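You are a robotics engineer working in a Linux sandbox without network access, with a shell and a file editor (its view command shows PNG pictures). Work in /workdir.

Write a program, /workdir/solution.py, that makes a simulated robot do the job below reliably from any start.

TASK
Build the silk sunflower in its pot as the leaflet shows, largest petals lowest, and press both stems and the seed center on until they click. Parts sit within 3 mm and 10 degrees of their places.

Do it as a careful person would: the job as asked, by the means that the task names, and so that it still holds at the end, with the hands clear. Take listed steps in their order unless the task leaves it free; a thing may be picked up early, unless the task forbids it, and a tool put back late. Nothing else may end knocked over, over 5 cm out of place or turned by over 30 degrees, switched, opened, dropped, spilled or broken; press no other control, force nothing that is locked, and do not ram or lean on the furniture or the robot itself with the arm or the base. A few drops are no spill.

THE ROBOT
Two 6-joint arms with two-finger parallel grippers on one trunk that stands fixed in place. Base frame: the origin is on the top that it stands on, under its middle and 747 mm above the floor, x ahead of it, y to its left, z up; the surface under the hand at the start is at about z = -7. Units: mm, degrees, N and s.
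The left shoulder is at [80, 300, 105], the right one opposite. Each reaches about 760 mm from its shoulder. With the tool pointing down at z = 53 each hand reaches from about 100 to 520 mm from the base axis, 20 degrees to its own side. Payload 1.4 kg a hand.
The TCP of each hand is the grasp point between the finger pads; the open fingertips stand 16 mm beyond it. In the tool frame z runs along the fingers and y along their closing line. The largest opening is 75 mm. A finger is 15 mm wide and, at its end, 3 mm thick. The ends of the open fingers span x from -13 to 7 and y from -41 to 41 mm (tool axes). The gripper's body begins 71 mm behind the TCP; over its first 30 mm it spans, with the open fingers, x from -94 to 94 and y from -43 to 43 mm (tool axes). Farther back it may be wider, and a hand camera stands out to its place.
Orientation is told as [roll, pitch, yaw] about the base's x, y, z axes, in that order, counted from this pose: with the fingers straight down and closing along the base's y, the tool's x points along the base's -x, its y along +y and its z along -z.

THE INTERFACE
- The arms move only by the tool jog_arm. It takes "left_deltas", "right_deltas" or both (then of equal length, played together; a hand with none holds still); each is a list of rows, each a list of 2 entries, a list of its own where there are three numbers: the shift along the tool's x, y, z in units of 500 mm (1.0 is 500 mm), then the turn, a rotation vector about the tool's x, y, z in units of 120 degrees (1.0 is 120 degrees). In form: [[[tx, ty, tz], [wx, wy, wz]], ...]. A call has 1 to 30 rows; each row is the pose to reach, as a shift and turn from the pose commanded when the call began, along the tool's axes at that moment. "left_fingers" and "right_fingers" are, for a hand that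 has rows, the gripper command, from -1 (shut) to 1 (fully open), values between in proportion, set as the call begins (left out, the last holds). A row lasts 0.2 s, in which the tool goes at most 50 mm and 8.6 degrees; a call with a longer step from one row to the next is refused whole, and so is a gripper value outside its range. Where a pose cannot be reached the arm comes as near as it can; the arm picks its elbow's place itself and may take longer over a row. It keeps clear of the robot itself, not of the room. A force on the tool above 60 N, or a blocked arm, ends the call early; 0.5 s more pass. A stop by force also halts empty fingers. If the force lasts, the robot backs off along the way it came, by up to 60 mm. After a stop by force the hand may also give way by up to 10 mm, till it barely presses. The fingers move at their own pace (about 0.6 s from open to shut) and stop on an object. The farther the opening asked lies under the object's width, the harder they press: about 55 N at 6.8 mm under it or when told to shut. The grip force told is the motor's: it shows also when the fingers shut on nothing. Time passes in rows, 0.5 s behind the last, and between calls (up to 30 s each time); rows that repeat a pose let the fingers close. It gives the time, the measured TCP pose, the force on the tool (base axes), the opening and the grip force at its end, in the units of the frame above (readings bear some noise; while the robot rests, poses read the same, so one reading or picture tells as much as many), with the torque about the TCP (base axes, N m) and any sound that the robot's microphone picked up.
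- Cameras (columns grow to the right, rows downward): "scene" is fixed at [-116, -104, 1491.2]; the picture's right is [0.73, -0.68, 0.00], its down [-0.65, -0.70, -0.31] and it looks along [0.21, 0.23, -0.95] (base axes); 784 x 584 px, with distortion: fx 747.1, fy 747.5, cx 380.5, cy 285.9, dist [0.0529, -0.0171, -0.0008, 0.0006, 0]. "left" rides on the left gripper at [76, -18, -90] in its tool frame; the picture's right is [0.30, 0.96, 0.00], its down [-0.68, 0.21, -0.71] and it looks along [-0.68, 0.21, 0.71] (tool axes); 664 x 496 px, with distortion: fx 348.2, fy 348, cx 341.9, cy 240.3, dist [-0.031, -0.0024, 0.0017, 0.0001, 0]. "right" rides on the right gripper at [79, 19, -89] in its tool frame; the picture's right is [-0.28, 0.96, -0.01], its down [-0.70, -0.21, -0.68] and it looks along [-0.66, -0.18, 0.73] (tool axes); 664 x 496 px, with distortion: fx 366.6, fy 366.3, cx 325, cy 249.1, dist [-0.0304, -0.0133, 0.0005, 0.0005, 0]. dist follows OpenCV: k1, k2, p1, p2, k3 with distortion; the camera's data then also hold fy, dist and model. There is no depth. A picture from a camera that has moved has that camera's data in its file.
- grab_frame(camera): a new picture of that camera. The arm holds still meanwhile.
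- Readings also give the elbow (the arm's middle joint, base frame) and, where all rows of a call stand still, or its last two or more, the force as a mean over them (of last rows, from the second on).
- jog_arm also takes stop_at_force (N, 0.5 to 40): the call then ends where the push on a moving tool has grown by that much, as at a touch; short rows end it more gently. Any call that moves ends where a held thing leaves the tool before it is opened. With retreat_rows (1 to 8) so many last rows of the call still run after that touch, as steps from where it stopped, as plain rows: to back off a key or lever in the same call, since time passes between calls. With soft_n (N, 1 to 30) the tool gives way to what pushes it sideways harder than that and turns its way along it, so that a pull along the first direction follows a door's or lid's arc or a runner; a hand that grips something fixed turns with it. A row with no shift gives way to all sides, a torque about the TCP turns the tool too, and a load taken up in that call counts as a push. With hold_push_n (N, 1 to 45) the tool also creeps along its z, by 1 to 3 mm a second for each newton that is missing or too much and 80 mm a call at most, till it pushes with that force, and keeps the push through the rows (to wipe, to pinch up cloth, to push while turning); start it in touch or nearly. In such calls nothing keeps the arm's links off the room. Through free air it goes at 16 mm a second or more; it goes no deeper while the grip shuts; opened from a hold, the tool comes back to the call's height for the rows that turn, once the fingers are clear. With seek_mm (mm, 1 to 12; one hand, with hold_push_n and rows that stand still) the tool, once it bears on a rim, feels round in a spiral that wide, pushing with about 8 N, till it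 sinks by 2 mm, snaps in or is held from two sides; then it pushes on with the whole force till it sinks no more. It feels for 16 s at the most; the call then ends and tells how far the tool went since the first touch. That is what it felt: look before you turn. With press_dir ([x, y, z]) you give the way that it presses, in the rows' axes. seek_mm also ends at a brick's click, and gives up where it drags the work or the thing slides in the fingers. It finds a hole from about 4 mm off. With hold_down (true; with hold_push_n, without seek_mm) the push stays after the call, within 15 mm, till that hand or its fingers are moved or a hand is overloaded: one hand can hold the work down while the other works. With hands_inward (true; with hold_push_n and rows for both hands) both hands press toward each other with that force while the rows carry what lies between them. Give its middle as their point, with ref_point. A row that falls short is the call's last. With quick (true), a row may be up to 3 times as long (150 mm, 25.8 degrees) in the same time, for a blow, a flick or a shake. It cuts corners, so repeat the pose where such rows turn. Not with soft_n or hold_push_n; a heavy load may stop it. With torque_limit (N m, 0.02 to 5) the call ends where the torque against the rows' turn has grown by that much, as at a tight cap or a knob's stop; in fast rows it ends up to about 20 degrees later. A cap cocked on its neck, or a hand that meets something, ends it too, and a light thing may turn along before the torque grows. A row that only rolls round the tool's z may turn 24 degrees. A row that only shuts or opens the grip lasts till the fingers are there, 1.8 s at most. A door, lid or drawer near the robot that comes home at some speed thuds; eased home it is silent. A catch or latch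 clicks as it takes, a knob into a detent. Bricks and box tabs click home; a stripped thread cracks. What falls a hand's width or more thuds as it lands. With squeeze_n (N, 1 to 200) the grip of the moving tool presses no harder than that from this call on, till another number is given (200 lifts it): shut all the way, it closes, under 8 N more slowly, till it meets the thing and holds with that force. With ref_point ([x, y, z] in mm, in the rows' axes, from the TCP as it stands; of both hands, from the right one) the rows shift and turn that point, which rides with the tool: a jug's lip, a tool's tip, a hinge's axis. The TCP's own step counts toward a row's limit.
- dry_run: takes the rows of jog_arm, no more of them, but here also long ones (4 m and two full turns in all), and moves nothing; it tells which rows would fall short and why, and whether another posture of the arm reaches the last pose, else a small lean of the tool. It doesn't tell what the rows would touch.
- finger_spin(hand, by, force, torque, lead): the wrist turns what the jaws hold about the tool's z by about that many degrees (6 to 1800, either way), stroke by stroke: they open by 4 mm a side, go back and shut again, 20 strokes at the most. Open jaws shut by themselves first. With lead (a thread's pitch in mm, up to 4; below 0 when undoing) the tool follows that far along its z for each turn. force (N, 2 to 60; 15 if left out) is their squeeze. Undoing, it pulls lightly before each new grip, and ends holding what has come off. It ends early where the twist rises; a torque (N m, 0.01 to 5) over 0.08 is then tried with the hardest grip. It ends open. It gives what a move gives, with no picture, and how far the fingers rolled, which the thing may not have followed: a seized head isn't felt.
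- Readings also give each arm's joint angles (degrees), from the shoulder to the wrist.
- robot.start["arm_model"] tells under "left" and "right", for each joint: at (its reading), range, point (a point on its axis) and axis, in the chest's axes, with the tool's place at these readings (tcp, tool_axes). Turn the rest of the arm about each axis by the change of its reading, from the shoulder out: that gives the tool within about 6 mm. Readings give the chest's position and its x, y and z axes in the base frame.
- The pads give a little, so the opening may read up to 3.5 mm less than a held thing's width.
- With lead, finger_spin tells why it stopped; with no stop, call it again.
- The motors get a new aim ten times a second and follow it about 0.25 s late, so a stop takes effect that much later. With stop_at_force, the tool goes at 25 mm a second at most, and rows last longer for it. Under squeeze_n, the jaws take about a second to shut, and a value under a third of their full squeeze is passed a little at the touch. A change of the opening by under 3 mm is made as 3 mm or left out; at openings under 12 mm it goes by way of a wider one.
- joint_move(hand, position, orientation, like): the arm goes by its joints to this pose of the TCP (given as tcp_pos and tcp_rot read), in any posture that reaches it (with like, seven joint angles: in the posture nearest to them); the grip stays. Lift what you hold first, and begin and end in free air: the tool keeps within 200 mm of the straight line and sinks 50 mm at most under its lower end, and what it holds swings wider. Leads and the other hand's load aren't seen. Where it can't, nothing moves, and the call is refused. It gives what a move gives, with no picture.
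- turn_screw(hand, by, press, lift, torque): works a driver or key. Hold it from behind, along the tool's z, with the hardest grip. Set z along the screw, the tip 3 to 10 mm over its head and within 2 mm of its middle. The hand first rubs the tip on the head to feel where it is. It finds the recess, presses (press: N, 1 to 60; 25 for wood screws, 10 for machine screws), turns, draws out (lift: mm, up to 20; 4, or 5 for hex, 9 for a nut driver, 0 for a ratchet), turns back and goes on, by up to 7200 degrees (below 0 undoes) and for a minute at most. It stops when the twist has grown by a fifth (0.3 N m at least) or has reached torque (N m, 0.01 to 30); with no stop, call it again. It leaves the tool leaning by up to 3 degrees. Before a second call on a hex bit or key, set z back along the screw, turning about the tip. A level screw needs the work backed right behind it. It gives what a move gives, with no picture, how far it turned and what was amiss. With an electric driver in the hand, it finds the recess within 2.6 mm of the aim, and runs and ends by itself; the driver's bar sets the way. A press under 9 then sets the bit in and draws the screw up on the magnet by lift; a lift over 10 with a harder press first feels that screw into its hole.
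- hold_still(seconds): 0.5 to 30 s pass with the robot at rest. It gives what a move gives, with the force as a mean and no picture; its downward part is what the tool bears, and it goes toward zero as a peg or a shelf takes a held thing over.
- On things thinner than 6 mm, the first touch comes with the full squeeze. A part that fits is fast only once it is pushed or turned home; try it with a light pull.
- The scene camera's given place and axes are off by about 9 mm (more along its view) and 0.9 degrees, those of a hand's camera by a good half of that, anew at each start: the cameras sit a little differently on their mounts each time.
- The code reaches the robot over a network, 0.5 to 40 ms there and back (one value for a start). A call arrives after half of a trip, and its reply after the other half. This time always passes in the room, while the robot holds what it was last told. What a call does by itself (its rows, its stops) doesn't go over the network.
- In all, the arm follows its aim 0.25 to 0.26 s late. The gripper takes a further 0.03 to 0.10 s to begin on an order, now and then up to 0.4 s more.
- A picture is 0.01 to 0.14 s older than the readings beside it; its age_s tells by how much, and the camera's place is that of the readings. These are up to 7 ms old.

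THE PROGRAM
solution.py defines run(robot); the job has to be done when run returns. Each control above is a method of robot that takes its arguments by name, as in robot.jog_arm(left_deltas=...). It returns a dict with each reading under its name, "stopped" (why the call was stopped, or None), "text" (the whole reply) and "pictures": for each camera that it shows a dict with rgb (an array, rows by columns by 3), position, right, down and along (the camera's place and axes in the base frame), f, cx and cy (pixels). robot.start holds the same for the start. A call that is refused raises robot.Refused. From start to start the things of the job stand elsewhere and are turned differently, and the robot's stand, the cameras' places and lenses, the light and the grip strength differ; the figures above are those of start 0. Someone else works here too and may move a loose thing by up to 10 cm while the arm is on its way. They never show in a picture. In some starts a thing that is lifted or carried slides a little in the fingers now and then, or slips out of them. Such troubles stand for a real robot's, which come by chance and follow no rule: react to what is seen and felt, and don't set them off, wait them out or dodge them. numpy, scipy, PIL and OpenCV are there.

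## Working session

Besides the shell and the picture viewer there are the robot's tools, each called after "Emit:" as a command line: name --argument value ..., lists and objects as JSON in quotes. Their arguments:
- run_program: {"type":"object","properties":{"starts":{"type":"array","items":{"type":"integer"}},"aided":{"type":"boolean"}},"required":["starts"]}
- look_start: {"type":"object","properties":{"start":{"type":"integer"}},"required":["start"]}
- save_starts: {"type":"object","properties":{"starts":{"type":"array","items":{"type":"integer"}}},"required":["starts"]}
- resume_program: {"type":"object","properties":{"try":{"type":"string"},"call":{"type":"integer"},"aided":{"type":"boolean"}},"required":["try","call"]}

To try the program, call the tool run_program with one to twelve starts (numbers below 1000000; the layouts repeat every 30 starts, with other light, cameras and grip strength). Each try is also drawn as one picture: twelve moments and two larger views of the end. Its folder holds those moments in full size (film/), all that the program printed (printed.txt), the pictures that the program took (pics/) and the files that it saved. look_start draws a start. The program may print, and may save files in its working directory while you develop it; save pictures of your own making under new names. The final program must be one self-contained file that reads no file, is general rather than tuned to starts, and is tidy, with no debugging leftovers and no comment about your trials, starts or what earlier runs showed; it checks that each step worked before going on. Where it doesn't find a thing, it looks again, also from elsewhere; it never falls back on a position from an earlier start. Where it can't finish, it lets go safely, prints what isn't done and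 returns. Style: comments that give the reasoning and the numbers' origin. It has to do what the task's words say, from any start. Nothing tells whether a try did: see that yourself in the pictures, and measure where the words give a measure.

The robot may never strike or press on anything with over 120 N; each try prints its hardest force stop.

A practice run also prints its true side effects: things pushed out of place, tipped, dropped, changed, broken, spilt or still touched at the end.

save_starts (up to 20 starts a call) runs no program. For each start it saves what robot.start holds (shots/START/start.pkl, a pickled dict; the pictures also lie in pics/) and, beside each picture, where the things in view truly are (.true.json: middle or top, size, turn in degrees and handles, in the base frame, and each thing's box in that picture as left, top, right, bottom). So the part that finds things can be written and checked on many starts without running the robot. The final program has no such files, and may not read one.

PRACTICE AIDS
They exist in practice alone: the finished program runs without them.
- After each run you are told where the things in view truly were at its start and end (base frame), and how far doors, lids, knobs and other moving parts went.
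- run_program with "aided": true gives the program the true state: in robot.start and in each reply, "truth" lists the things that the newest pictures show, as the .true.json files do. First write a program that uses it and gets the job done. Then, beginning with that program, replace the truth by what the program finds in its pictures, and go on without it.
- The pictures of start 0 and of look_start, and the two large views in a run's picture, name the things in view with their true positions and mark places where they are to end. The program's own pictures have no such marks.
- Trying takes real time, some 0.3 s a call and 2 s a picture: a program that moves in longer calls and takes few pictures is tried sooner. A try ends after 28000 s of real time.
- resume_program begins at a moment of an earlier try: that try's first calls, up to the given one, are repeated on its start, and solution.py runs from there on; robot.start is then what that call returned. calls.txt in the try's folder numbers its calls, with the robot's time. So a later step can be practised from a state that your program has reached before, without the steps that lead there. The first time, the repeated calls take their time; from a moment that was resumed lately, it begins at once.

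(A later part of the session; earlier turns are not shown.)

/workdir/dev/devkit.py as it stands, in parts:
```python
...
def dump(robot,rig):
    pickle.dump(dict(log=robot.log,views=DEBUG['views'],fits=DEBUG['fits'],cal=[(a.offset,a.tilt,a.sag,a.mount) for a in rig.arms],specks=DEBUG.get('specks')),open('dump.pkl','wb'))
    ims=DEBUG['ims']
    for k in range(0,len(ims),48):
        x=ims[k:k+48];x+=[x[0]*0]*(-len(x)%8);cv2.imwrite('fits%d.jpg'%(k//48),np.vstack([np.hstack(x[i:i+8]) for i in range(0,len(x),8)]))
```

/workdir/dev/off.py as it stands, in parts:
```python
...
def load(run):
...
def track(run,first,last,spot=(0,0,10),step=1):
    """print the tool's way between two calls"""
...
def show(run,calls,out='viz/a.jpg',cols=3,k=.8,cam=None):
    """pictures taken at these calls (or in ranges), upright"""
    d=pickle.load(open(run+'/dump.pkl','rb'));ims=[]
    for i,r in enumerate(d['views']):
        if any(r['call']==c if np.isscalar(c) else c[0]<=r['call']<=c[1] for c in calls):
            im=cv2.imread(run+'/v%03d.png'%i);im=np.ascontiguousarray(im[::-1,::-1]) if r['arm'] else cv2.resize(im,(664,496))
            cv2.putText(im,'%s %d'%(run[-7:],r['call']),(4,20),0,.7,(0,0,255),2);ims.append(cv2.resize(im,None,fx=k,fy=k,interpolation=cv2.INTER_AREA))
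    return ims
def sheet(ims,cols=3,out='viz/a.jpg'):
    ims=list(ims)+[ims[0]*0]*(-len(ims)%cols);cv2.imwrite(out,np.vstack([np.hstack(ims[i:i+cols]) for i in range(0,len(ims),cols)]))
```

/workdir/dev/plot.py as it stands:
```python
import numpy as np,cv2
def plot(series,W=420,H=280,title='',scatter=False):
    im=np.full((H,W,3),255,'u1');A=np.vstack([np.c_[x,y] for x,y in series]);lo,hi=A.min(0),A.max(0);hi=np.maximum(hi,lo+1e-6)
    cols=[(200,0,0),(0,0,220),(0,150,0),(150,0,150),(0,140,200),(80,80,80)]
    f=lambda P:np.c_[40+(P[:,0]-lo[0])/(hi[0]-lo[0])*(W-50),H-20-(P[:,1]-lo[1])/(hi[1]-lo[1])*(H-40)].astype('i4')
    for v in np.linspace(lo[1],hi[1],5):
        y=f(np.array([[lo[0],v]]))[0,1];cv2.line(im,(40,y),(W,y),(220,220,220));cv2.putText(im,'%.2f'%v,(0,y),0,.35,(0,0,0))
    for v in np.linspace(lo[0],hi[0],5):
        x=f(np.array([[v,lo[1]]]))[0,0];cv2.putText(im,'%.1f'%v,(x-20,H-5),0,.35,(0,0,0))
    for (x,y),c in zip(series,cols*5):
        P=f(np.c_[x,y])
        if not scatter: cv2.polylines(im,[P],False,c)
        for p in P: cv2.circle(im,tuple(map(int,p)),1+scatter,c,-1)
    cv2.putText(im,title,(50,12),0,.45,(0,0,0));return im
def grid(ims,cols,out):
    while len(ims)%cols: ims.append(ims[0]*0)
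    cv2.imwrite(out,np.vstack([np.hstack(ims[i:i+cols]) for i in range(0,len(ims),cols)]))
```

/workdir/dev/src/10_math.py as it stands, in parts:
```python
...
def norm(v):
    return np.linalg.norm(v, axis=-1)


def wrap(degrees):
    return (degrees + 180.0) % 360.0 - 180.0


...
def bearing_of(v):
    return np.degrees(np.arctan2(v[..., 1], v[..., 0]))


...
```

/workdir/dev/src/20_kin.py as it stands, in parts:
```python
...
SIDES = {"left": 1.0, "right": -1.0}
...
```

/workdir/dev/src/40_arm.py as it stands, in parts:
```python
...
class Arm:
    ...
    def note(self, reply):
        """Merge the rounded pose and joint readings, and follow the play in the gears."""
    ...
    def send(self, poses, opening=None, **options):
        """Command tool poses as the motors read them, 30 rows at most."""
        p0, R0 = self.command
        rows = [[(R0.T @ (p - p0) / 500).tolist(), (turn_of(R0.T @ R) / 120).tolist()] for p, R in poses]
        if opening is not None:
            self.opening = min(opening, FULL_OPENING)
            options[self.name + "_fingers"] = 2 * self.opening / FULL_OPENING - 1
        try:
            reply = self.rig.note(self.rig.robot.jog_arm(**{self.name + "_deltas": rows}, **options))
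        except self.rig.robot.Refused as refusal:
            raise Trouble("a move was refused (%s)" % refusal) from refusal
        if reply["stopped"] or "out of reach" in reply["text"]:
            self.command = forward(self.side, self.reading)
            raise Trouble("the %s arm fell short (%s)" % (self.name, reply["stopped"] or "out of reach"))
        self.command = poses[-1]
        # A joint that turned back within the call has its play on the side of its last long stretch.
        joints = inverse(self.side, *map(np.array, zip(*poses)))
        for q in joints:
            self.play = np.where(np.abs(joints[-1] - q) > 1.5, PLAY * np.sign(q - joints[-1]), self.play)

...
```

View /workdir/viz/a.jpg

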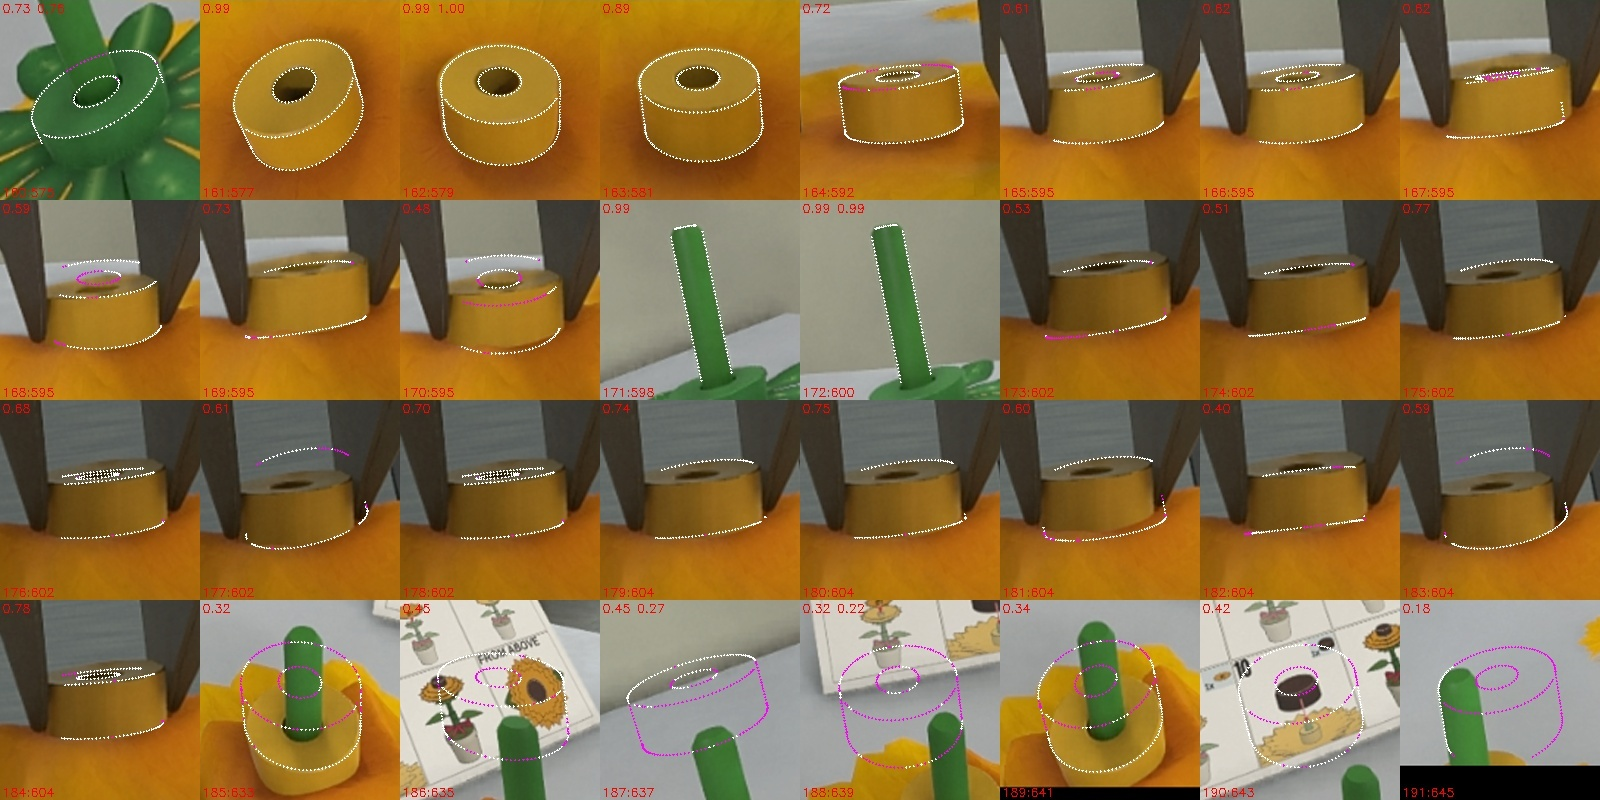

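```bash
cd /workdir && cat >> dev/off.py <<'E'

def truths(run):
    d=pickle.load(open(run+'/dump.pkl','rb'))
    return [(k,rep['truth']) for k,(name,kw,rep,tag) in enumerate(d['log']) if rep.get('truth')]
def history(run,key,first=0,last=99999,tol=1.0):
    """print a thing's true place whenever it changes"""
    old={}
    for k,T in truths(run):
        for t in T:
            if key in t['name'] and first<=k<=last:
                x=np.r_[t['centre'],t['yaw']];n=t.get('id',t['name'])
                if all(np.abs(x-o).max()>tol for o in old.get(n,[])[-2:]): print(k,t['name'][:14],t['centre'],t['size'],t['yaw'],t.get('foot_top_z'));old.setdefault(n,[]).append(x)
E
cat > /tmp/a.py <<'E'
exec(open('/workdir/dev/off.py').read())
T=truths('runs/021_start28');print(T[-1][0]);
for t in T[-1][1]: print({k:v for k,v in t.items() if k!='box'})
history('runs/021_start24','bow')
history('runs/021_start24','leaf ')
E
python3 /tmp/a.py; grep -v "fit#\|spot v\|press" runs/021_start28/notes.txt | cut -c1-120
```

```text
798
{'name': 'weighted cream planter', 'centre': [295.0, 106.0, 32.0], 'size': [104.0, 104.0, 69.0], 'yaw': -70.0, 'tilt': 0, 'foot_top_z': [-2.0, 67.0]}
{'name': 'red bow collar', 'centre': [309.0, 97.0, 81.0], 'size': [90.0, 56.0, 16.0], 'yaw': 53.0, 'tilt': 0, 'foot_top_z': [73.0, 89.0]}
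{'name': 'silk leaf', 'centre': [269.0, 74.0, 110.0], 'size': [107.0, 56.0, 16.0], 'yaw': -128.0, 'tilt': 5, 'foot_top_z': [97.0, 122.0]}
{'name': 'silk leaf', 'centre': [313.0, 144.0, 96.0], 'size': [107.0, 56.0, 16.0], 'yaw': 64.0, 'tilt': 0, 'foot_top_z': [89.0, 104.0]}
{'name': 'green calyx', 'centre': [295.0, 107.0, 160.0], 'size': [87.0, 83.0, 10.0], 'yaw': -21.0, 'tilt': 0, 'foot_top_z': [150.0, 169.0]}
{'name': 'large petal ring', 'centre': [296.0, 107.0, 157.0], 'size': [152.0, 144.0, 19.0], 'yaw': -141.0, 'tilt': 1, 'foot_top_z': [134.0, 181.0]}
{'name': 'middle petal ring', 'centre': [296.0, 106.0, 172.0], 'size': [129.0, 123.0, 14.0], 'yaw': 45.0, 'tilt': 2, 'foot_top_z': [151.0, 194.0]}
{'name': 'small petal ring', 'centre': [425.0, 612.0, 3.0], 'size': [102.0, 97.0, 12.0], 'yaw': 31.0, 'tilt': 0, 'foot_top_z': [-4.0, 10.0]}
{'name': 'long lower stem', 'centre': [295.0, 106.0, 87.0], 'size': [18.0, 18.0, 99.0], 'yaw': -166.0, 'tilt': 0, 'foot_top_z': [37.0, 136.0]}
{'name': 'thick upper stem', 'centre': [295.0, 106.0, 168.0], 'size': [16.0, 16.0, 93.0], 'yaw': 19.0, 'tilt': 0, 'foot_top_z': [121.0, 215.0]}
{'name': 'brown seed center', 'centre': [260.0, -149.0, 8.0], 'size': [51.0, 51.0, 21.0], 'yaw': 44.0, 'tilt': 0, 'foot_top_z': [-2.0, 18.0]}
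{'name': 'stem block', 'centre': [373.0, -5.0, 15.0], 'size': [59.0, 128.0, 36.0], 'yaw': -89.0, 'tilt': 0, 'foot_top_z': [-2.0, 33.0]}
{'name': 'leaflet', 'centre': [591.0, -119.0, 132.0], 'size': [424.0, 194.0, 268.0], 'yaw': -84.0, 'tilt': 0, 'foot_top_z': [-2.0, 266.0]}
0 red bow collar [187.0, -576.0, 0.0] [90.0, 56.0, 16.0] -45.0 [-8.0, 8.0]
207 red bow collar [190.0, -578.0, 0.0] [90.0, 56.0, 16.0] -39.0 [-8.0, 9.0]
208 red bow collar [188.0, -574.0, 25.0] [90.0, 56.0, 16.0] -39.0 [16.0, 34.0]
210 red bow collar [321.0, -274.0, 112.0] [90.0, 56.0, 16.0] 44.0 [97.0, 128.0]
212 red bow collar [218.0, -285.0, 90.0] [90.0, 56.0, 16.0] -23.0 [79.0, 102.0]
214 red bow collar [264.0, -218.0, 163.0] [90.0, 56.0, 16.0] -16.0 [154.0, 172.0]
216 red bow collar [259.0, -221.0, 156.0] [90.0, 56.0, 16.0] -15.0 [147.0, 164.0]
217 red bow collar [258.0, -222.0, 151.0] [90.0, 56.0, 16.0] -15.0 [142.0, 160.0]
218 red bow collar [258.0, -221.0, 147.0] [90.0, 56.0, 16.0] -15.0 [139.0, 156.0]
219 red bow collar [259.0, -221.0, 145.0] [90.0, 56.0, 16.0] -15.0 [136.0, 154.0]
220 red bow collar [259.0, -221.0, 143.0] [90.0, 56.0, 16.0] -15.0 [134.0, 152.0]
224 red bow collar [260.0, -221.0, 141.0] [90.0, 56.0, 16.0] -15.0 [132.0, 150.0]
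225 red bow collar [260.0, -221.0, 139.0] [90.0, 56.0, 16.0] -15.0 [131.0, 148.0]
227 red bow collar [260.0, -221.0, 137.0] [90.0, 56.0, 16.0] -15.0 [128.0, 145.0]
228 red bow collar [259.0, -222.0, 135.0] [90.0, 56.0, 16.0] -15.0 [126.0, 144.0]
232 red bow collar [259.0, -221.0, 133.0] [90.0, 56.0, 16.0] -15.0 [124.0, 141.0]
234 red bow collar [260.0, -221.0, 130.0] [90.0, 56.0, 16.0] -15.0 [121.0, 138.0]
235 red bow collar [259.0, -221.0, 128.0] [90.0, 56.0, 16.0] -15.0 [119.0, 136.0]
236 red bow collar [260.0, -221.0, 126.0] [90.0, 56.0, 16.0] -15.0 [118.0, 135.0]
238 red bow collar [260.0, -221.0, 124.0] [90.0, 56.0, 16.0] -15.0 [115.0, 132.0]
240 red bow collar [259.0, -222.0, 121.0] [90.0, 56.0, 16.0] -15.0 [112.0, 129.0]
242 red bow collar [259.0, -222.0, 119.0] [90.0, 56.0, 16.0] -15.0 [111.0, 128.0]
243 red bow collar [260.0, -221.0, 116.0] [90.0, 56.0, 16.0] -15.0 [107.0, 124.0]
244 red bow collar [260.0, -221.0, 112.0] [90.0, 56.0, 16.0] -15.0 [103.0, 120.0]
245 red bow collar [260.0, -221.0, 108.0] [90.0, 56.0, 16.0] -15.0 [99.0, 116.0]
246 red bow collar [260.0, -221.0, 104.0] [90.0, 56.0, 16.0] -15.0 [96.0, 112.0]
247 red bow collar [260.0, -221.0, 100.0] [90.0, 56.0, 16.0] -15.0 [92.0, 108.0]
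248 red bow collar [260.0, -221.0, 97.0] [90.0, 56.0, 16.0] -15.0 [89.0, 105.0]
249 red bow collar [260.0, -221.0, 92.0] [90.0, 56.0, 16.0] -15.0 [84.0, 101.0]
250 red bow collar [260.0, -221.0, 88.0] [90.0, 56.0, 16.0] -15.0 [79.0, 96.0]
251 red bow collar [260.0, -221.0, 84.0] [90.0, 56.0, 16.0] -15.0 [76.0, 92.0]
253 red bow collar [260.0, -221.0, 82.0] [90.0, 56.0, 16.0] -15.0 [74.0, 90.0]
255 red bow collar [260.0, -221.0, 78.0] [90.0, 56.0, 16.0] -15.0 [70.0, 86.0]
256 red bow collar [260.0, -221.0, 76.0] [90.0, 56.0, 16.0] -15.0 [68.0, 84.0]
262 red bow collar [273.0, -221.0, 75.0] [90.0, 56.0, 16.0] 41.0 [67.0, 83.0]
263 red bow collar [273.0, -222.0, 75.0] [90.0, 56.0, 16.0] 38.0 [67.0, 83.0]
499 red bow collar [275.0, -223.0, 75.0] [90.0, 56.0, 16.0] 38.0 [67.0, 83.0]
551 red bow collar [277.0, -222.0, 75.0] [90.0, 56.0, 16.0] 38.0 [67.0, 83.0]
625 red bow collar [279.0, -221.0, 75.0] [90.0, 56.0, 16.0] 38.0 [67.0, 83.0]
630 red bow collar [281.0, -223.0, 75.0] [90.0, 56.0, 16.0] 38.0 [67.0, 83.0]
lower stem left score 8.0 lean 15 yaw 310
   entered [0. 0. 0.] [ 0.1 -0.2 -4.9] 189
   down [ 0.5 -0.5  0.4] [ 1.2 -0.9  3.5] clicks 0
   [208] ['heard: snap']
lower stem: -0.3 mm high, 0 degrees askew, leans 0 [0.3 0.6] 215
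bow right score 7.1 lean 25 yaw 40
   entered [0. 0. 0.] [ 0.2 -1.  -7.6] 251
   entered [0. 0. 0.] [ 0.  -0.6 -5.6] 261
   down [-0.5 -0.3  0.3] [3.2 4.2 5.6] clicks 0
bow: 0.2 mm high, 11 degrees askew, leans 1 [ 2.6 -1.9] 294
leaf left score 5.5 lean 40 yaw 233
   entered [0. 0. 0.] [-0.4  0.1 -6.3] 334
   entered [0. 0. 0.] [-0.1 -0.7 -5.1] 346
   down [-0.2 -0.6  0.6] [-0.2 -3.   6.1] clicks 0
leaf: 1.7 mm high, -3 degrees askew, leans 6 [0.1 0.7] 369
leaf right score 7.2 lean 20 yaw 26
   entered [0. 0. 0.] [-0.4  0.2 -4.7] 411
   entered [0. 0. 0.] [ 0.6 -0.  -5. ] 420
   down [ 0.3 -0.1  0.2] [1.7 3.8 5.1] clicks 0
leaf: 2.3 mm high, -3 degrees askew, leans 7 [0.7 0.2] 450
upper stem right score 6.9 lean 30 yaw 40
   entered [0. 0. 0.] [ 0.6  0.8 -6.1] 513
   down [0.6 0.5 0.2] [2.7 4.  4.6] clicks 0
   [531] ['heard: snap']
upper stem: 0.0 mm high, 0 degrees askew, leans 0 [0.8 1.3] 538
calyx left score 6.9 lean 30 yaw 350
   entered [0. 0. 0.] [ 0.1  0.  -4.9] 590
   down [-0.6 -0.6  0.2] [ 2.1 -1.7  2.1] clicks 0
calyx: -0.2 mm high, 0 degrees askew, leans 2 [-1.4  0.1] 615
large petal ring left score 6.6 lean 35 yaw 350
   entered [0. 0. 0.] [ 0.9 -0.1 -4.8] 670
   down [ 0.9 -1.5  1.3] [-0.1 -0.7  6.9] clicks 0
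large petal ring: 2.1 mm high, 0 degrees askew, leans 3 [0.7 0.6] 706
middle petal ring left score 6.6 lean 35 yaw -0
Trouble: the middle petal ring is not where it was 712
middle petal ring left score 6.6 lean 35 yaw -0
   entered [0. 0. 0.] [-0.2  0.3 -4.8] 771
   down [ 1.8 -1.7  3.1] [-0.8  0.7 10.4] clicks 0
middle petal ring: 3.1 mm high, 0 degrees askew, leans 5 [0.8 0.4] 798
```

```bash
cd /workdir && cat > /tmp/a.py <<'E'
exec(open('/workdir/dev/off.py').read())
track('runs/021_start24',254,263)
for r,a,b in (('28',280,296),('2',0,0)):
    run='runs/021_start'+r
    d=pickle.load(open(run+'/dump.pkl','rb'))
    rel=[k for k,(n,kw,rep,t) in enumerate(d['log']) if n=='jog_arm' and any(kw.get(s+'_fingers',-1)>-1 and len(kw[s+'_deltas'])==7 and np.abs(kw[s+'_deltas']).max()<1e-9 for s in SIDES)]
    print(r,rel)
    for k in rel:
        A,B,C=(d['log'][j][2]['truth'] for j in (k-2,k,k+1))
        for t in A:
            u=[x for x in B if x['name']==t['name']];w=[x for x in C if x['name']==t['name']]
            if u and w:
                u=min(u,key=lambda x:norm(np.subtract(x['centre'],t['centre'])));w=min(w,key=lambda x:norm(np.subtract(x['centre'],t['centre'])))
                if abs(wrap(w['yaw']-t['yaw']))>1 or u['tilt']!=t['tilt']: print('  ',k,t['name'],[(x['centre'],x['yaw'],x['tilt']) for x in (t,u,w)])
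sheet(show('runs/021_start24',[206,209,215,265,267]),3)
E
python3 /tmp/a.py
```

```text
254 r [ 271.4 -199.2   87.2] lag [ 0.5 -0.5  0.5 -1.   1.   0.4] F [0.7 0.8 0.2] w 22.1
255 r [ 271.4 -199.3   84.4] lag [ 0.4 -0.3  0.2 -0.7  0.9  0.3] F [2.6 1.6 0.7] w 22.1
256 r [ 271.4 -199.6   82. ] lag [ 0.6 -0.3  0.  -0.6  1.   0.4] F [1.7 1.5 2.5] w 22.1
257 r [ 271.5 -199.6   82. ] lag [ 0.5 -0.2  0.2 -0.7  0.9  0.3] F [1.4 1.4 1.1] w 22.1
258 r [ 271.7 -199.5   82.2] lag [ 0.4 -0.3  0.4 -0.9  1.   0.3] F [1.2 1.1 1.4] w 22.1
259 r [ 271.6 -199.5   81.6] lag [ 0.5 -0.3  0.5 -1.   1.   0.3] F [0.9 1.3 3.2] w 22.1
260 r [ 271.5 -199.6   81.5] lag [ 0.6 -0.3  0.6 -1.2  1.   0.3] F [1.9 0.9 2.8] w 22.1
261 r [ 271.1 -199.8   81.5] lag [ 0.   0.1 -0.  -0.1  0.1  0.1] F [1.4 1.3 2.2] w 22.1
262 r [ 270.9 -198.8   81.4] lag [ 0.1  0.1 -0.  -0.   0.4  0.2] F [-0.25  0.77  0.8 ] w 38.9
263 r [ 269.8 -199.6  161.3] lag [ 0.2  0.5 -1.2  0.8  0.1  0.1] F [-2.2  0.  -2. ] w 38.9
28 [210, 289, 364, 445, 533, 610, 701, 793]
   289 red bow collar [([305.0, 97.0, 81.0], 46.0, 1), ([308.0, 96.0, 81.0], 53.0, 0), ([308.0, 96.0, 81.0], 53.0, 0)]
   364 red bow collar [([309.0, 96.0, 81.0], 53.0, 1), ([308.0, 96.0, 81.0], 53.0, 0), ([308.0, 96.0, 81.0], 53.0, 0)]
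   364 silk leaf [([313.0, 144.0, 96.0], 64.0, 1), ([313.0, 144.0, 94.0], 64.0, 5), ([313.0, 144.0, 94.0], 64.0, 5)]
   445 red bow collar [([309.0, 97.0, 81.0], 53.0, 1), ([309.0, 97.0, 81.0], 53.0, 0), ([309.0, 97.0, 81.0], 53.0, 0)]
   445 silk leaf [([269.0, 73.0, 113.0], -127.0, 1), ([269.0, 74.0, 110.0], -129.0, 7), ([269.0, 74.0, 110.0], -129.0, 7)]
   445 silk leaf [([313.0, 144.0, 96.0], 64.0, 1), ([313.0, 144.0, 95.0], 64.0, 2), ([313.0, 144.0, 95.0], 64.0, 2)]
   533 thick upper stem [([296.0, 108.0, 168.0], 18.0, 1), ([295.0, 106.0, 168.0], 18.0, 0), ([295.0, 106.0, 168.0], 18.0, 0)]
   610 green calyx [([294.0, 106.0, 163.0], -25.0, 1), ([295.0, 106.0, 162.0], -25.0, 0), ([295.0, 106.0, 162.0], -25.0, 0)]
   701 silk leaf [([270.0, 74.0, 111.0], -128.0, 3), ([269.0, 74.0, 110.0], -128.0, 5), ([269.0, 74.0, 110.0], -128.0, 5)]
   701 green calyx [([296.0, 106.0, 159.0], -22.0, 2), ([295.0, 107.0, 159.0], -22.0, 0), ([295.0, 107.0, 159.0], -22.0, 0)]
   793 weighted cream planter [([295.0, 106.0, 33.0], -70.0, 1), ([295.0, 106.0, 32.0], -70.0, 0), ([295.0, 106.0, 32.0], -70.0, 0)]
   793 red bow collar [([309.0, 96.0, 81.0], 53.0, 1), ([309.0, 97.0, 81.0], 53.0, 0), ([309.0, 97.0, 81.0], 53.0, 0)]
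   793 silk leaf [([270.0, 73.0, 111.0], -128.0, 3), ([269.0, 74.0, 110.0], -128.0, 5), ([269.0, 74.0, 110.0], -128.0, 5)]
   793 silk leaf [([314.0, 143.0, 97.0], 64.0, 1), ([313.0, 144.0, 96.0], 64.0, 0), ([313.0, 144.0, 96.0], 64.0, 0)]
   793 green calyx [([297.0, 106.0, 159.0], -21.0, 1), ([295.0, 107.0, 160.0], -21.0, 0), ([295.0, 107.0, 160.0], -21.0, 0)]
   793 middle petal ring [([296.0, 104.0, 172.0], 45.0, 1), ([296.0, 106.0, 172.0], 45.0, 2), ([296.0, 106.0, 172.0], 45.0, 2)]
   793 long lower stem [([296.0, 106.0, 87.0], -166.0, 1), ([295.0, 106.0, 87.0], -166.0, 0), ([295.0, 106.0, 87.0], -166.0, 0)]
   793 thick upper stem [([296.0, 105.0, 168.0], 19.0, 1), ([295.0, 106.0, 168.0], 19.0, 0), ([295.0, 106.0, 168.0], 19.0, 0)]
2 [182, 293, 391, 456, 537, 599, 709]
   293 red bow collar [([233.0, 58.0, 110.0], 169.0, 9), ([233.0, 58.0, 73.0], 168.0, 0), ([233.0, 58.0, 73.0], 168.0, 0)]
   391 silk leaf [([188.0, 44.0, 90.0], 177.0, 1), ([188.0, 43.0, 86.0], 178.0, 5), ([188.0, 43.0, 86.0], 178.0, 5)]
   456 red bow collar [([232.0, 58.0, 73.0], 168.0, 1), ([232.0, 58.0, 73.0], 168.0, 0), ([232.0, 58.0, 73.0], 168.0, 0)]
   456 silk leaf [([270.0, 35.0, 104.0], -10.0, 2), ([270.0, 35.0, 102.0], -10.0, 6), ([270.0, 35.0, 102.0], -10.0, 6)]
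   537 red bow collar [([232.0, 58.0, 73.0], 168.0, 1), ([232.0, 58.0, 73.0], 168.0, 0), ([232.0, 58.0, 73.0], 168.0, 0)]
   537 silk leaf [([188.0, 43.0, 90.0], 178.0, 1), ([188.0, 44.0, 89.0], 178.0, 0), ([188.0, 44.0, 89.0], 178.0, 0)]
   537 thick upper stem [([230.0, 44.0, 160.0], 12.0, 2), ([229.0, 42.0, 160.0], 12.0, 0), ([229.0, 42.0, 160.0], 12.0, 0)]
   599 green calyx [([225.0, 42.0, 207.0], -154.0, 8), ([229.0, 42.0, 154.0], -153.0, 0), ([229.0, 42.0, 154.0], -153.0, 0)]
```

View /workdir/viz/a.jpg

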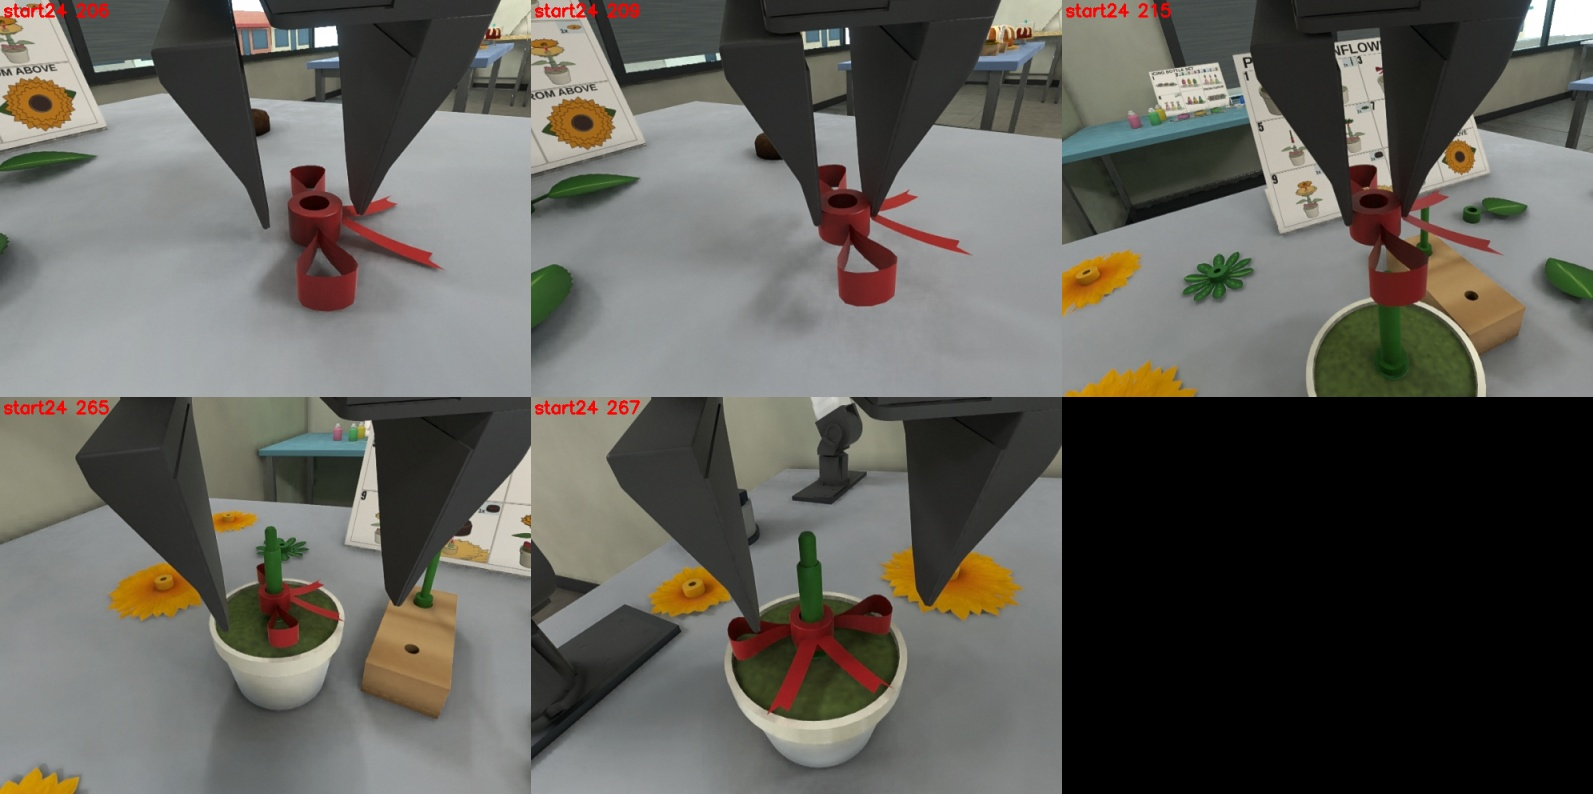

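```bash
cd /workdir && cat >> dev/off.py <<'E'

def held_history(run,tol=1.6):
    """true place of whatever is between the fingers, in the tool frame (as read), when it changes"""
    rig,V,d=load(run);old=None
    for k,(name,kw,rep,tag) in enumerate(d['log']):
        if 'left_tcp_pos' not in rep or k==0 or not rep.get('truth'): continue
        rig.note(rep)
        for a in rig.arms:
            if rep[a.name+'_grasp_force']>8 and a.width>3:
                p,R=a.pose;t=min(rep['truth'],key=lambda t:norm(t['centre']-p)*(1 if old and t['name']==old[0] else 3));x=(t['centre']-p)@R
                yield k,t,x,R,a.width,rep[a.name+'_grasp_force'];old=(t['name'],x)
E
cat > /tmp/a.py <<'E'
exec(open('/workdir/dev/off.py').read())
for k,t,x,R,w,g in held_history('runs/021_start2'):
    if 255<k<275 or 570<k<590 or k>700: print(k,t['name'][:12],x.round(0),'tilt',t['tilt'],'yaw rel %.0f'%wrap(t['yaw']-bearing_of(R[:,1])+90),'lean %.0f roll %.0f'%(np.degrees(np.arccos(-R[2,2])),np.degrees(np.arcsin(R[2,1]))),w,g)
E
python3 /tmp/a.py;  grep -v "spot v\|press" runs/021_start2/notes.txt | cut -c1-110 | grep -B7 -A1 "slid" | head -60
```

```text
256 red bow coll [-1. 14. 30.] tilt 3 yaw rel -180 lean 39 roll -0 21.2 26.1
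257 red bow coll [-1. 14. 30.] tilt 3 yaw rel -180 lean 39 roll -0 21.2 26.0
258 red bow coll [-1. 15. 30.] tilt 3 yaw rel -180 lean 39 roll -0 21.2 26.2
259 red bow coll [-1. 15. 29.] tilt 3 yaw rel -180 lean 39 roll -0 21.2 25.9
260 red bow coll [-1. 15. 29.] tilt 3 yaw rel -180 lean 39 roll -0 21.2 26.7
261 red bow coll [-0. 15. 30.] tilt 3 yaw rel -180 lean 39 roll -0 21.2 26.4
262 red bow coll [-0. 15. 30.] tilt 3 yaw rel -180 lean 39 roll -0 21.2 26.6
263 red bow coll [-1. 14. 30.] tilt 3 yaw rel -180 lean 39 roll -0 21.2 26.4
264 red bow coll [-1. 14. 30.] tilt 3 yaw rel -180 lean 39 roll -0 21.2 26.6
265 red bow coll [-0. 14. 30.] tilt 3 yaw rel -180 lean 39 roll -0 21.2 26.8
266 red bow coll [-0. 14. 30.] tilt 3 yaw rel -180 lean 39 roll -0 21.2 26.1
267 red bow coll [-0. 14. 30.] tilt 3 yaw rel -180 lean 39 roll -0 21.2 26.2
268 red bow coll [-0. 14. 29.] tilt 4 yaw rel -180 lean 39 roll 0 21.2 26.2
269 red bow coll [-0. 14. 29.] tilt 4 yaw rel -180 lean 39 roll 0 21.2 26.6
270 red bow coll [-0. 14. 29.] tilt 4 yaw rel -180 lean 39 roll 0 21.2 26.5
271 red bow coll [-0. 14. 29.] tilt 4 yaw rel -180 lean 39 roll 0 21.2 26.6
272 red bow coll [-0. 14. 29.] tilt 4 yaw rel -180 lean 39 roll 0 21.2 26.6
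273 red bow coll [ 0. 14. 29.] tilt 4 yaw rel -180 lean 39 roll 0 21.2 26.8
274 red bow coll [-1. 15. 30.] tilt 4 yaw rel -180 lean 39 roll 0 21.2 26.3
571 green calyx [-2. -2. 25.] tilt 0 yaw rel -109 lean 25 roll 0 22.0 29.9
573 green calyx [ 1.  4. 28.] tilt 25 yaw rel -107 lean 50 roll -2 22.0 29.2
574 green calyx [-2.  6. 25.] tilt 3 yaw rel -109 lean 28 roll -0 22.0 29.0
576 green calyx [ 6.  8. 22.] tilt 7 yaw rel -108 lean 32 roll 0 22.0 29.2
578 green calyx [-2.  1. 17.] tilt 7 yaw rel -103 lean 25 roll 0 21.6 27.2
580 green calyx [-3.  3. 17.] tilt 7 yaw rel -102 lean 24 roll 1 21.6 27.2
581 green calyx [-3.  2. 17.] tilt 7 yaw rel -102 lean 23 roll 1 21.6 27.3
582 green calyx [-3.  2. 17.] tilt 7 yaw rel -102 lean 23 roll 1 21.6 27.1
583 green calyx [-2.  2. 17.] tilt 7 yaw rel -102 lean 23 roll 1 21.6 27.1
584 green calyx [-3.  2. 16.] tilt 7 yaw rel -102 lean 23 roll 1 21.6 27.3
585 green calyx [-2.  2. 16.] tilt 7 yaw rel -103 lean 23 roll 1 21.6 27.0
586 green calyx [-2.  2. 16.] tilt 7 yaw rel -103 lean 23 roll 1 21.6 27.2
587 green calyx [-3.  2. 16.] tilt 7 yaw rel -102 lean 23 roll 1 21.6 27.2
588 green calyx [-2.  2. 15.] tilt 7 yaw rel -102 lean 23 roll 1 21.6 26.9
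589 green calyx [-3.  1. 16.] tilt 7 yaw rel -102 lean 23 roll 1 21.6 26.9
704 large petal  [-3.  0. 27.] tilt 1 yaw rel -73 lean 35 roll -0 22.4 30.3
705 large petal  [ 9. -0. 44.] tilt 2 yaw rel -73 lean 34 roll -0 22.4 29.9
```

```bash
cd /workdir && cat > /tmp/a.py <<'E'
exec(open('/workdir/dev/off.py').read())
last=None
for k,t,x,R,w,g in held_history('runs/021_start2'):
    s=(t['name'],x,t['tilt'])
    if last is None or s[0]!=last[0] or norm(s[1]-last[1])>3 or abs(s[2]-last[2])>1:
        print(k,t['name'][:12],x.round(0),'tilt',t['tilt'],'yaw rel %.0f'%wrap(t['yaw']-bearing_of(R[:,1])+90),'lean %.0f roll %.0f'%(np.degrees(np.arccos(-R[2,2])),np.degrees(np.arcsin(R[2,1]))),w,g);last=s
sheet(show('runs/021_start2',[(568,580)],k=.8)[:6],3)
E
python3 /tmp/a.py;  grep -v "spot v\|press" runs/021_start2/notes.txt | cut -c1-110 | grep  "\[2[3-9][0-9]\]\|\[5[7-9][0-9]\]\|down\|ente\|block" | sed 's/scale.*//' | head -70
```

```text
123 long lower s [-8.  4. 14.] tilt 0 yaw rel -81 lean 15 roll -0 10.4 50.0
138 long lower s [-7.  4. 14.] tilt 5 yaw rel -78 lean 20 roll -1 10.4 50.4
140 long lower s [-6.  6. 12.] tilt 3 yaw rel -77 lean 13 roll 1 10.4 50.3
142 long lower s [-8.  7. 13.] tilt 1 yaw rel -79 lean 15 roll -0 10.4 49.7
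236 red bow coll [ 7. 25. 22.] tilt 1 yaw rel -179 lean 40 roll 0 21.6 26.7
239 red bow coll [-0. 22. 29.] tilt 5 yaw rel 180 lean 34 roll -0 21.2 26.3
241 red bow coll [ 7. 25. 25.] tilt 16 yaw rel 179 lean 24 roll -0 21.2 26.0
243 red bow coll [-0. 16. 30.] tilt 11 yaw rel -179 lean 48 roll -8 21.2 26.7
244 red bow coll [-1. 15. 31.] tilt 1 yaw rel -180 lean 40 roll -1 21.2 26.3
256 red bow coll [-1. 14. 30.] tilt 3 yaw rel -180 lean 39 roll -0 21.2 26.1
286 red bow coll [-0. 14. 29.] tilt 5 yaw rel 179 lean 38 roll 1 21.2 26.5
287 red bow coll [-0. 15. 30.] tilt 7 yaw rel 180 lean 38 roll 1 21.2 26.3
289 red bow coll [-0. 14. 30.] tilt 9 yaw rel 180 lean 38 roll 1 21.2 26.2
336 silk leaf [47. 19.  5.] tilt 0 yaw rel 149 lean 15 roll -0 22.0 27.6
339 silk leaf [38. 11.  7.] tilt 6 yaw rel 149 lean 20 roll 1 22.0 27.8
341 silk leaf [41. 13.  6.] tilt 26 yaw rel 147 lean 40 roll 0 22.0 27.7
342 silk leaf [40. 13.  6.] tilt 21 yaw rel 148 lean 35 roll 0 22.0 27.0
344 silk leaf [32. 13. 10.] tilt 1 yaw rel 149 lean 16 roll 1 22.0 27.8
413 silk leaf [-32. -36.  31.] tilt 0 yaw rel -41 lean 20 roll 0 22.0 28.6
416 silk leaf [-23. -36.  28.] tilt 25 yaw rel -44 lean 45 roll 1 22.0 28.6
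418 silk leaf [-26. -34.  31.] tilt 27 yaw rel -41 lean 49 roll 1 22.0 27.3
420 silk leaf [-33. -34.  34.] tilt 1 yaw rel -37 lean 20 roll -0 22.0 27.5
441 silk leaf [-32. -34.  34.] tilt 3 yaw rel -38 lean 19 roll -1 22.0 27.5
444 silk leaf [41. 11. 36.] tilt 5 yaw rel 150 lean 19 roll -0 22.0 27.6
446 silk leaf [39. 11. 32.] tilt 5 yaw rel 150 lean 19 roll -0 22.0 27.4
448 silk leaf [38. 11. 27.] tilt 2 yaw rel 150 lean 19 roll -0 22.0 27.6
449 silk leaf [37. 12. 25.] tilt 0 yaw rel 150 lean 19 roll -0 22.0 27.3
480 thick upper  [-2. -9. 16.] tilt 0 yaw rel -57 lean 25 roll -0 6.8 49.9
493 thick upper  [  0. -10.  15.] tilt 12 yaw rel -57 lean 13 roll 1 6.8 49.9
495 thick upper  [  2. -10.  15.] tilt 19 yaw rel -58 lean 44 roll 0 6.8 50.3
497 thick upper  [  2. -10.  15.] tilt 0 yaw rel -56 lean 25 roll -0 6.8 50.0
500 thick upper  [  2. -10.  15.] tilt 2 yaw rel -56 lean 23 roll 0 6.8 49.6
533 thick upper  [ -2. -10.  12.] tilt 2 yaw rel -56 lean 22 roll 1 6.8 50.2
534 thick upper  [-4. -9.  8.] tilt 2 yaw rel -56 lean 21 roll 1 6.8 50.1
536 thick upper  [  3. -10.  14.] tilt 2 yaw rel -56 lean 23 roll 1 6.8 49.8
570 green calyx [-3. -2. 24.] tilt 0 yaw rel -109 lean 25 roll 0 22.0 29.4
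573 green calyx [ 1.  4. 28.] tilt 25 yaw rel -107 lean 50 roll -2 22.0 29.2
574 green calyx [-2.  6. 25.] tilt 3 yaw rel -109 lean 28 roll -0 22.0 29.0
576 green calyx [ 6.  8. 22.] tilt 7 yaw rel -108 lean 32 roll 0 22.0 29.2
578 green calyx [-2.  1. 17.] tilt 7 yaw rel -103 lean 25 roll 0 21.6 27.2
593 green calyx [-3.  1. 14.] tilt 7 yaw rel -102 lean 24 roll 0 21.6 26.4
704 large petal  [-3.  0. 27.] tilt 1 yaw rel -73 lean 35 roll -0 22.4 30.3
705 large petal  [ 9. -0. 44.] tilt 2 yaw rel -73 lean 34 roll -0 22.4 29.9
   entered [0. 0. 0.] [ 0.  -0.5 -5.2] 163
   down [ 0.5  0.  -0.4] [-0.2 -1.   0.8] clicks 0
      fit#67 [235] shares [0.67] moved [-0.1  -0.41  0.14] turn [-0.  0.  0.] 
      fit#68 [238] shares [0.52] moved [ 0.45 -1.36  3.07] turn [ 0.6  0.2 -0. ] 
      fit#69 [238] shares [0.41] moved [-1.26 -2.14  7.16] turn [-0.1 -3.2 -0. ] 
      fit#70 [238] shares [0.56] moved [ 0.86 -0.45  3.05] turn [ 0.4 -3.8  0. ] 
      fit#71 [238] shares [0.55] moved [-1.87 -2.42  7.72] turn [-0.  -1.3 -0. ] 
      fit#72 [238] shares [0.6] moved [-1.78 -3.46  2.48] turn [ 2.4  1.1 -0. ] 
      fit#73 [238] shares [0.36] moved [2.76 3.8  6.48] turn [ 0.1  2.8 -0. ] 
      fit#74 [240] shares [0.87] moved [ 0.3   0.81 -0.94] turn [ 0.1 -0.  -0. ] 
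      fit#75 [242] shares [0.86 0.86] moved [-0.71  0.09  0.66] turn [ 0.  -0.1  0. ] 
      fit#76 [245] shares [0.56] moved [ 0.02  0.05 -1.57] turn [ 0. -0.  0.] 
      fit#77 [245] shares [0.62] moved [ 2.   -0.29 -2.23] turn [-0.3  4.   0. ] 
      fit#78 [245] shares [0.6] moved [ 1.51 -0.19 -2.23] turn [-0.3 -3.7 -0. ] 
      fit#79 [245] shares [0.42] moved [ 1.02 -0.22  2.73] turn [-0.3  2.7  0. ] 
      fit#80 [245] shares [0.38] moved [ 1.46 -0.38 -2.02] turn [ 0.6  0.9 -0. ] 
      fit#81 [245] shares [0.38] moved [-2.6   0.23  5.02] turn [-0.3  0.7  0. ] 
   entered [0. 0. 0.] [-0.3  0.5 -5.6] 258
   blocked [0. 0. 0.] [-0.1  0.4 -2.3] 270
      fit#82 [276] shares [0.57] moved [ 0.19  0.01 -0.19] turn [-0.1  2.   0. ] 
      fit#83 [276] shares [0.63] moved [ 0.04 -0.01 -0.25] turn [-0.2  6.7  0. ] 
      fit#84 [276] shares [0.64] moved [-0.5   0.09 -0.24] turn [-0.2 -0.9 -0. ] 
      fit#85 [276] shares [0.38] moved [-4.15  0.61  2.44] turn [ 0.2 -2.   0. ] 
      fit#86 [276] shares [0.67] moved [-4.12  0.87  5.31] turn [-1.2 -1.9 -0. ] 
      fit#87 [276] shares [0.37] moved [-2.03  0.29  2.32] turn [ 0.   7.2 -0. ] 
   entered [0. 0. 0.] [-1.3  0.3 -6.6] 289
   down [-1.1 -0.2 37.5] [-3.2 -0.2  4.6] clicks 0
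      fit#88 [296] shares [0.31] moved [ 7.58 12.26 -8.19] turn [-5.4 -1.5 -0. ] 
      fit#89 [298] shares [0.34] moved [-14.21  11.1  -10.13] turn [1.  0.6 0. ] 
   entered [0. 0. 0.] [ 0.4 -0.2 -6.2] 357
   entered [0. 0. 0.] [-0.1  0.3 -4.9] 375
   down [ 0.   0.8 -0. ] [0.9 3.5 0.5] clicks 0
   entered [0. 0. 0.] [ 0.4 -0.1 -5. ] 434
   entered [0. 0. 0.] [-0.3  0.1 -5.1] 443
   down [-0.8  0.6  0. ] [-1.4 -1.2  2.8] clicks 0
   entered [0. 0. 0.] [ 0.4 -0.2 -5.9] 521
   down [ 0.7  0.1 -0.3] [0.7 2.7 2.5] clicks 0
      fit#162 [572] shares [0.88] moved [-0.24  1.4   0.62] turn [-0.6 -0.8 -0. ] 
      fit#163 [572] shares [0.86] moved [-4.64 -0.12  3.05] turn [-0.5  0.3 -0. ] 
      fit#164 [572] shares [0.3] moved [2.48 0.43 7.19] turn [-0.  -6.5 -0. ] 
      fit#165 [572] shares [0.87] moved [-3.93  0.03  3.02] turn [-0.5  8.   0. ] 
      fit#166 [572] shares [0.39] moved [-0.37 -0.3  -9.84] turn [ 0.2 -2.3  0. ] 
      fit#167 [572] shares [0.5] moved [-4.58 -0.18  3.1 ] turn [-0.   2.2  0. ] 
      fit#168 [575] shares [0.92] moved [ 1.11 -0.57 -0.43] turn [-0.  0.  0.] 
      fit#169 [577] shares [0.94 0.96] moved [ 0.71 -0.35 -0.1 ] turn [-0.  0.  0.] 
      fit#170 [579] shares [0.61] moved [ 0.27  0.93 -0.72] turn [-0.8  0.  -0. ] 
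      fit#171 [579] shares [0.68] moved [-2.93  4.5   1.68] turn [-1.1  0.4  0. ] 
      fit#172 [579] shares [0.66] moved [-3.32  5.01  1.75] turn [-1.2 -7.3 -0. ] 
      fit#173 [579] shares [0.67] moved [-2.61  4.12  1.78] turn [-0.9  8.   0. ] 
      fit#174 [579] shares [0.36] moved [ 1.54 -1.96  6.98] turn [-0.5 -5.3 -0. ] 
      fit#175 [579] shares [0.43] moved [-0.92  1.42 -0.44] turn [-0.2  3.   0. ] 
   entered [0. 0. 0.] [-0.6  0.5 -4.5] 590
   down [-0.6  0.  42.3] [-0.6  0.2  9.8] clicks 0
```

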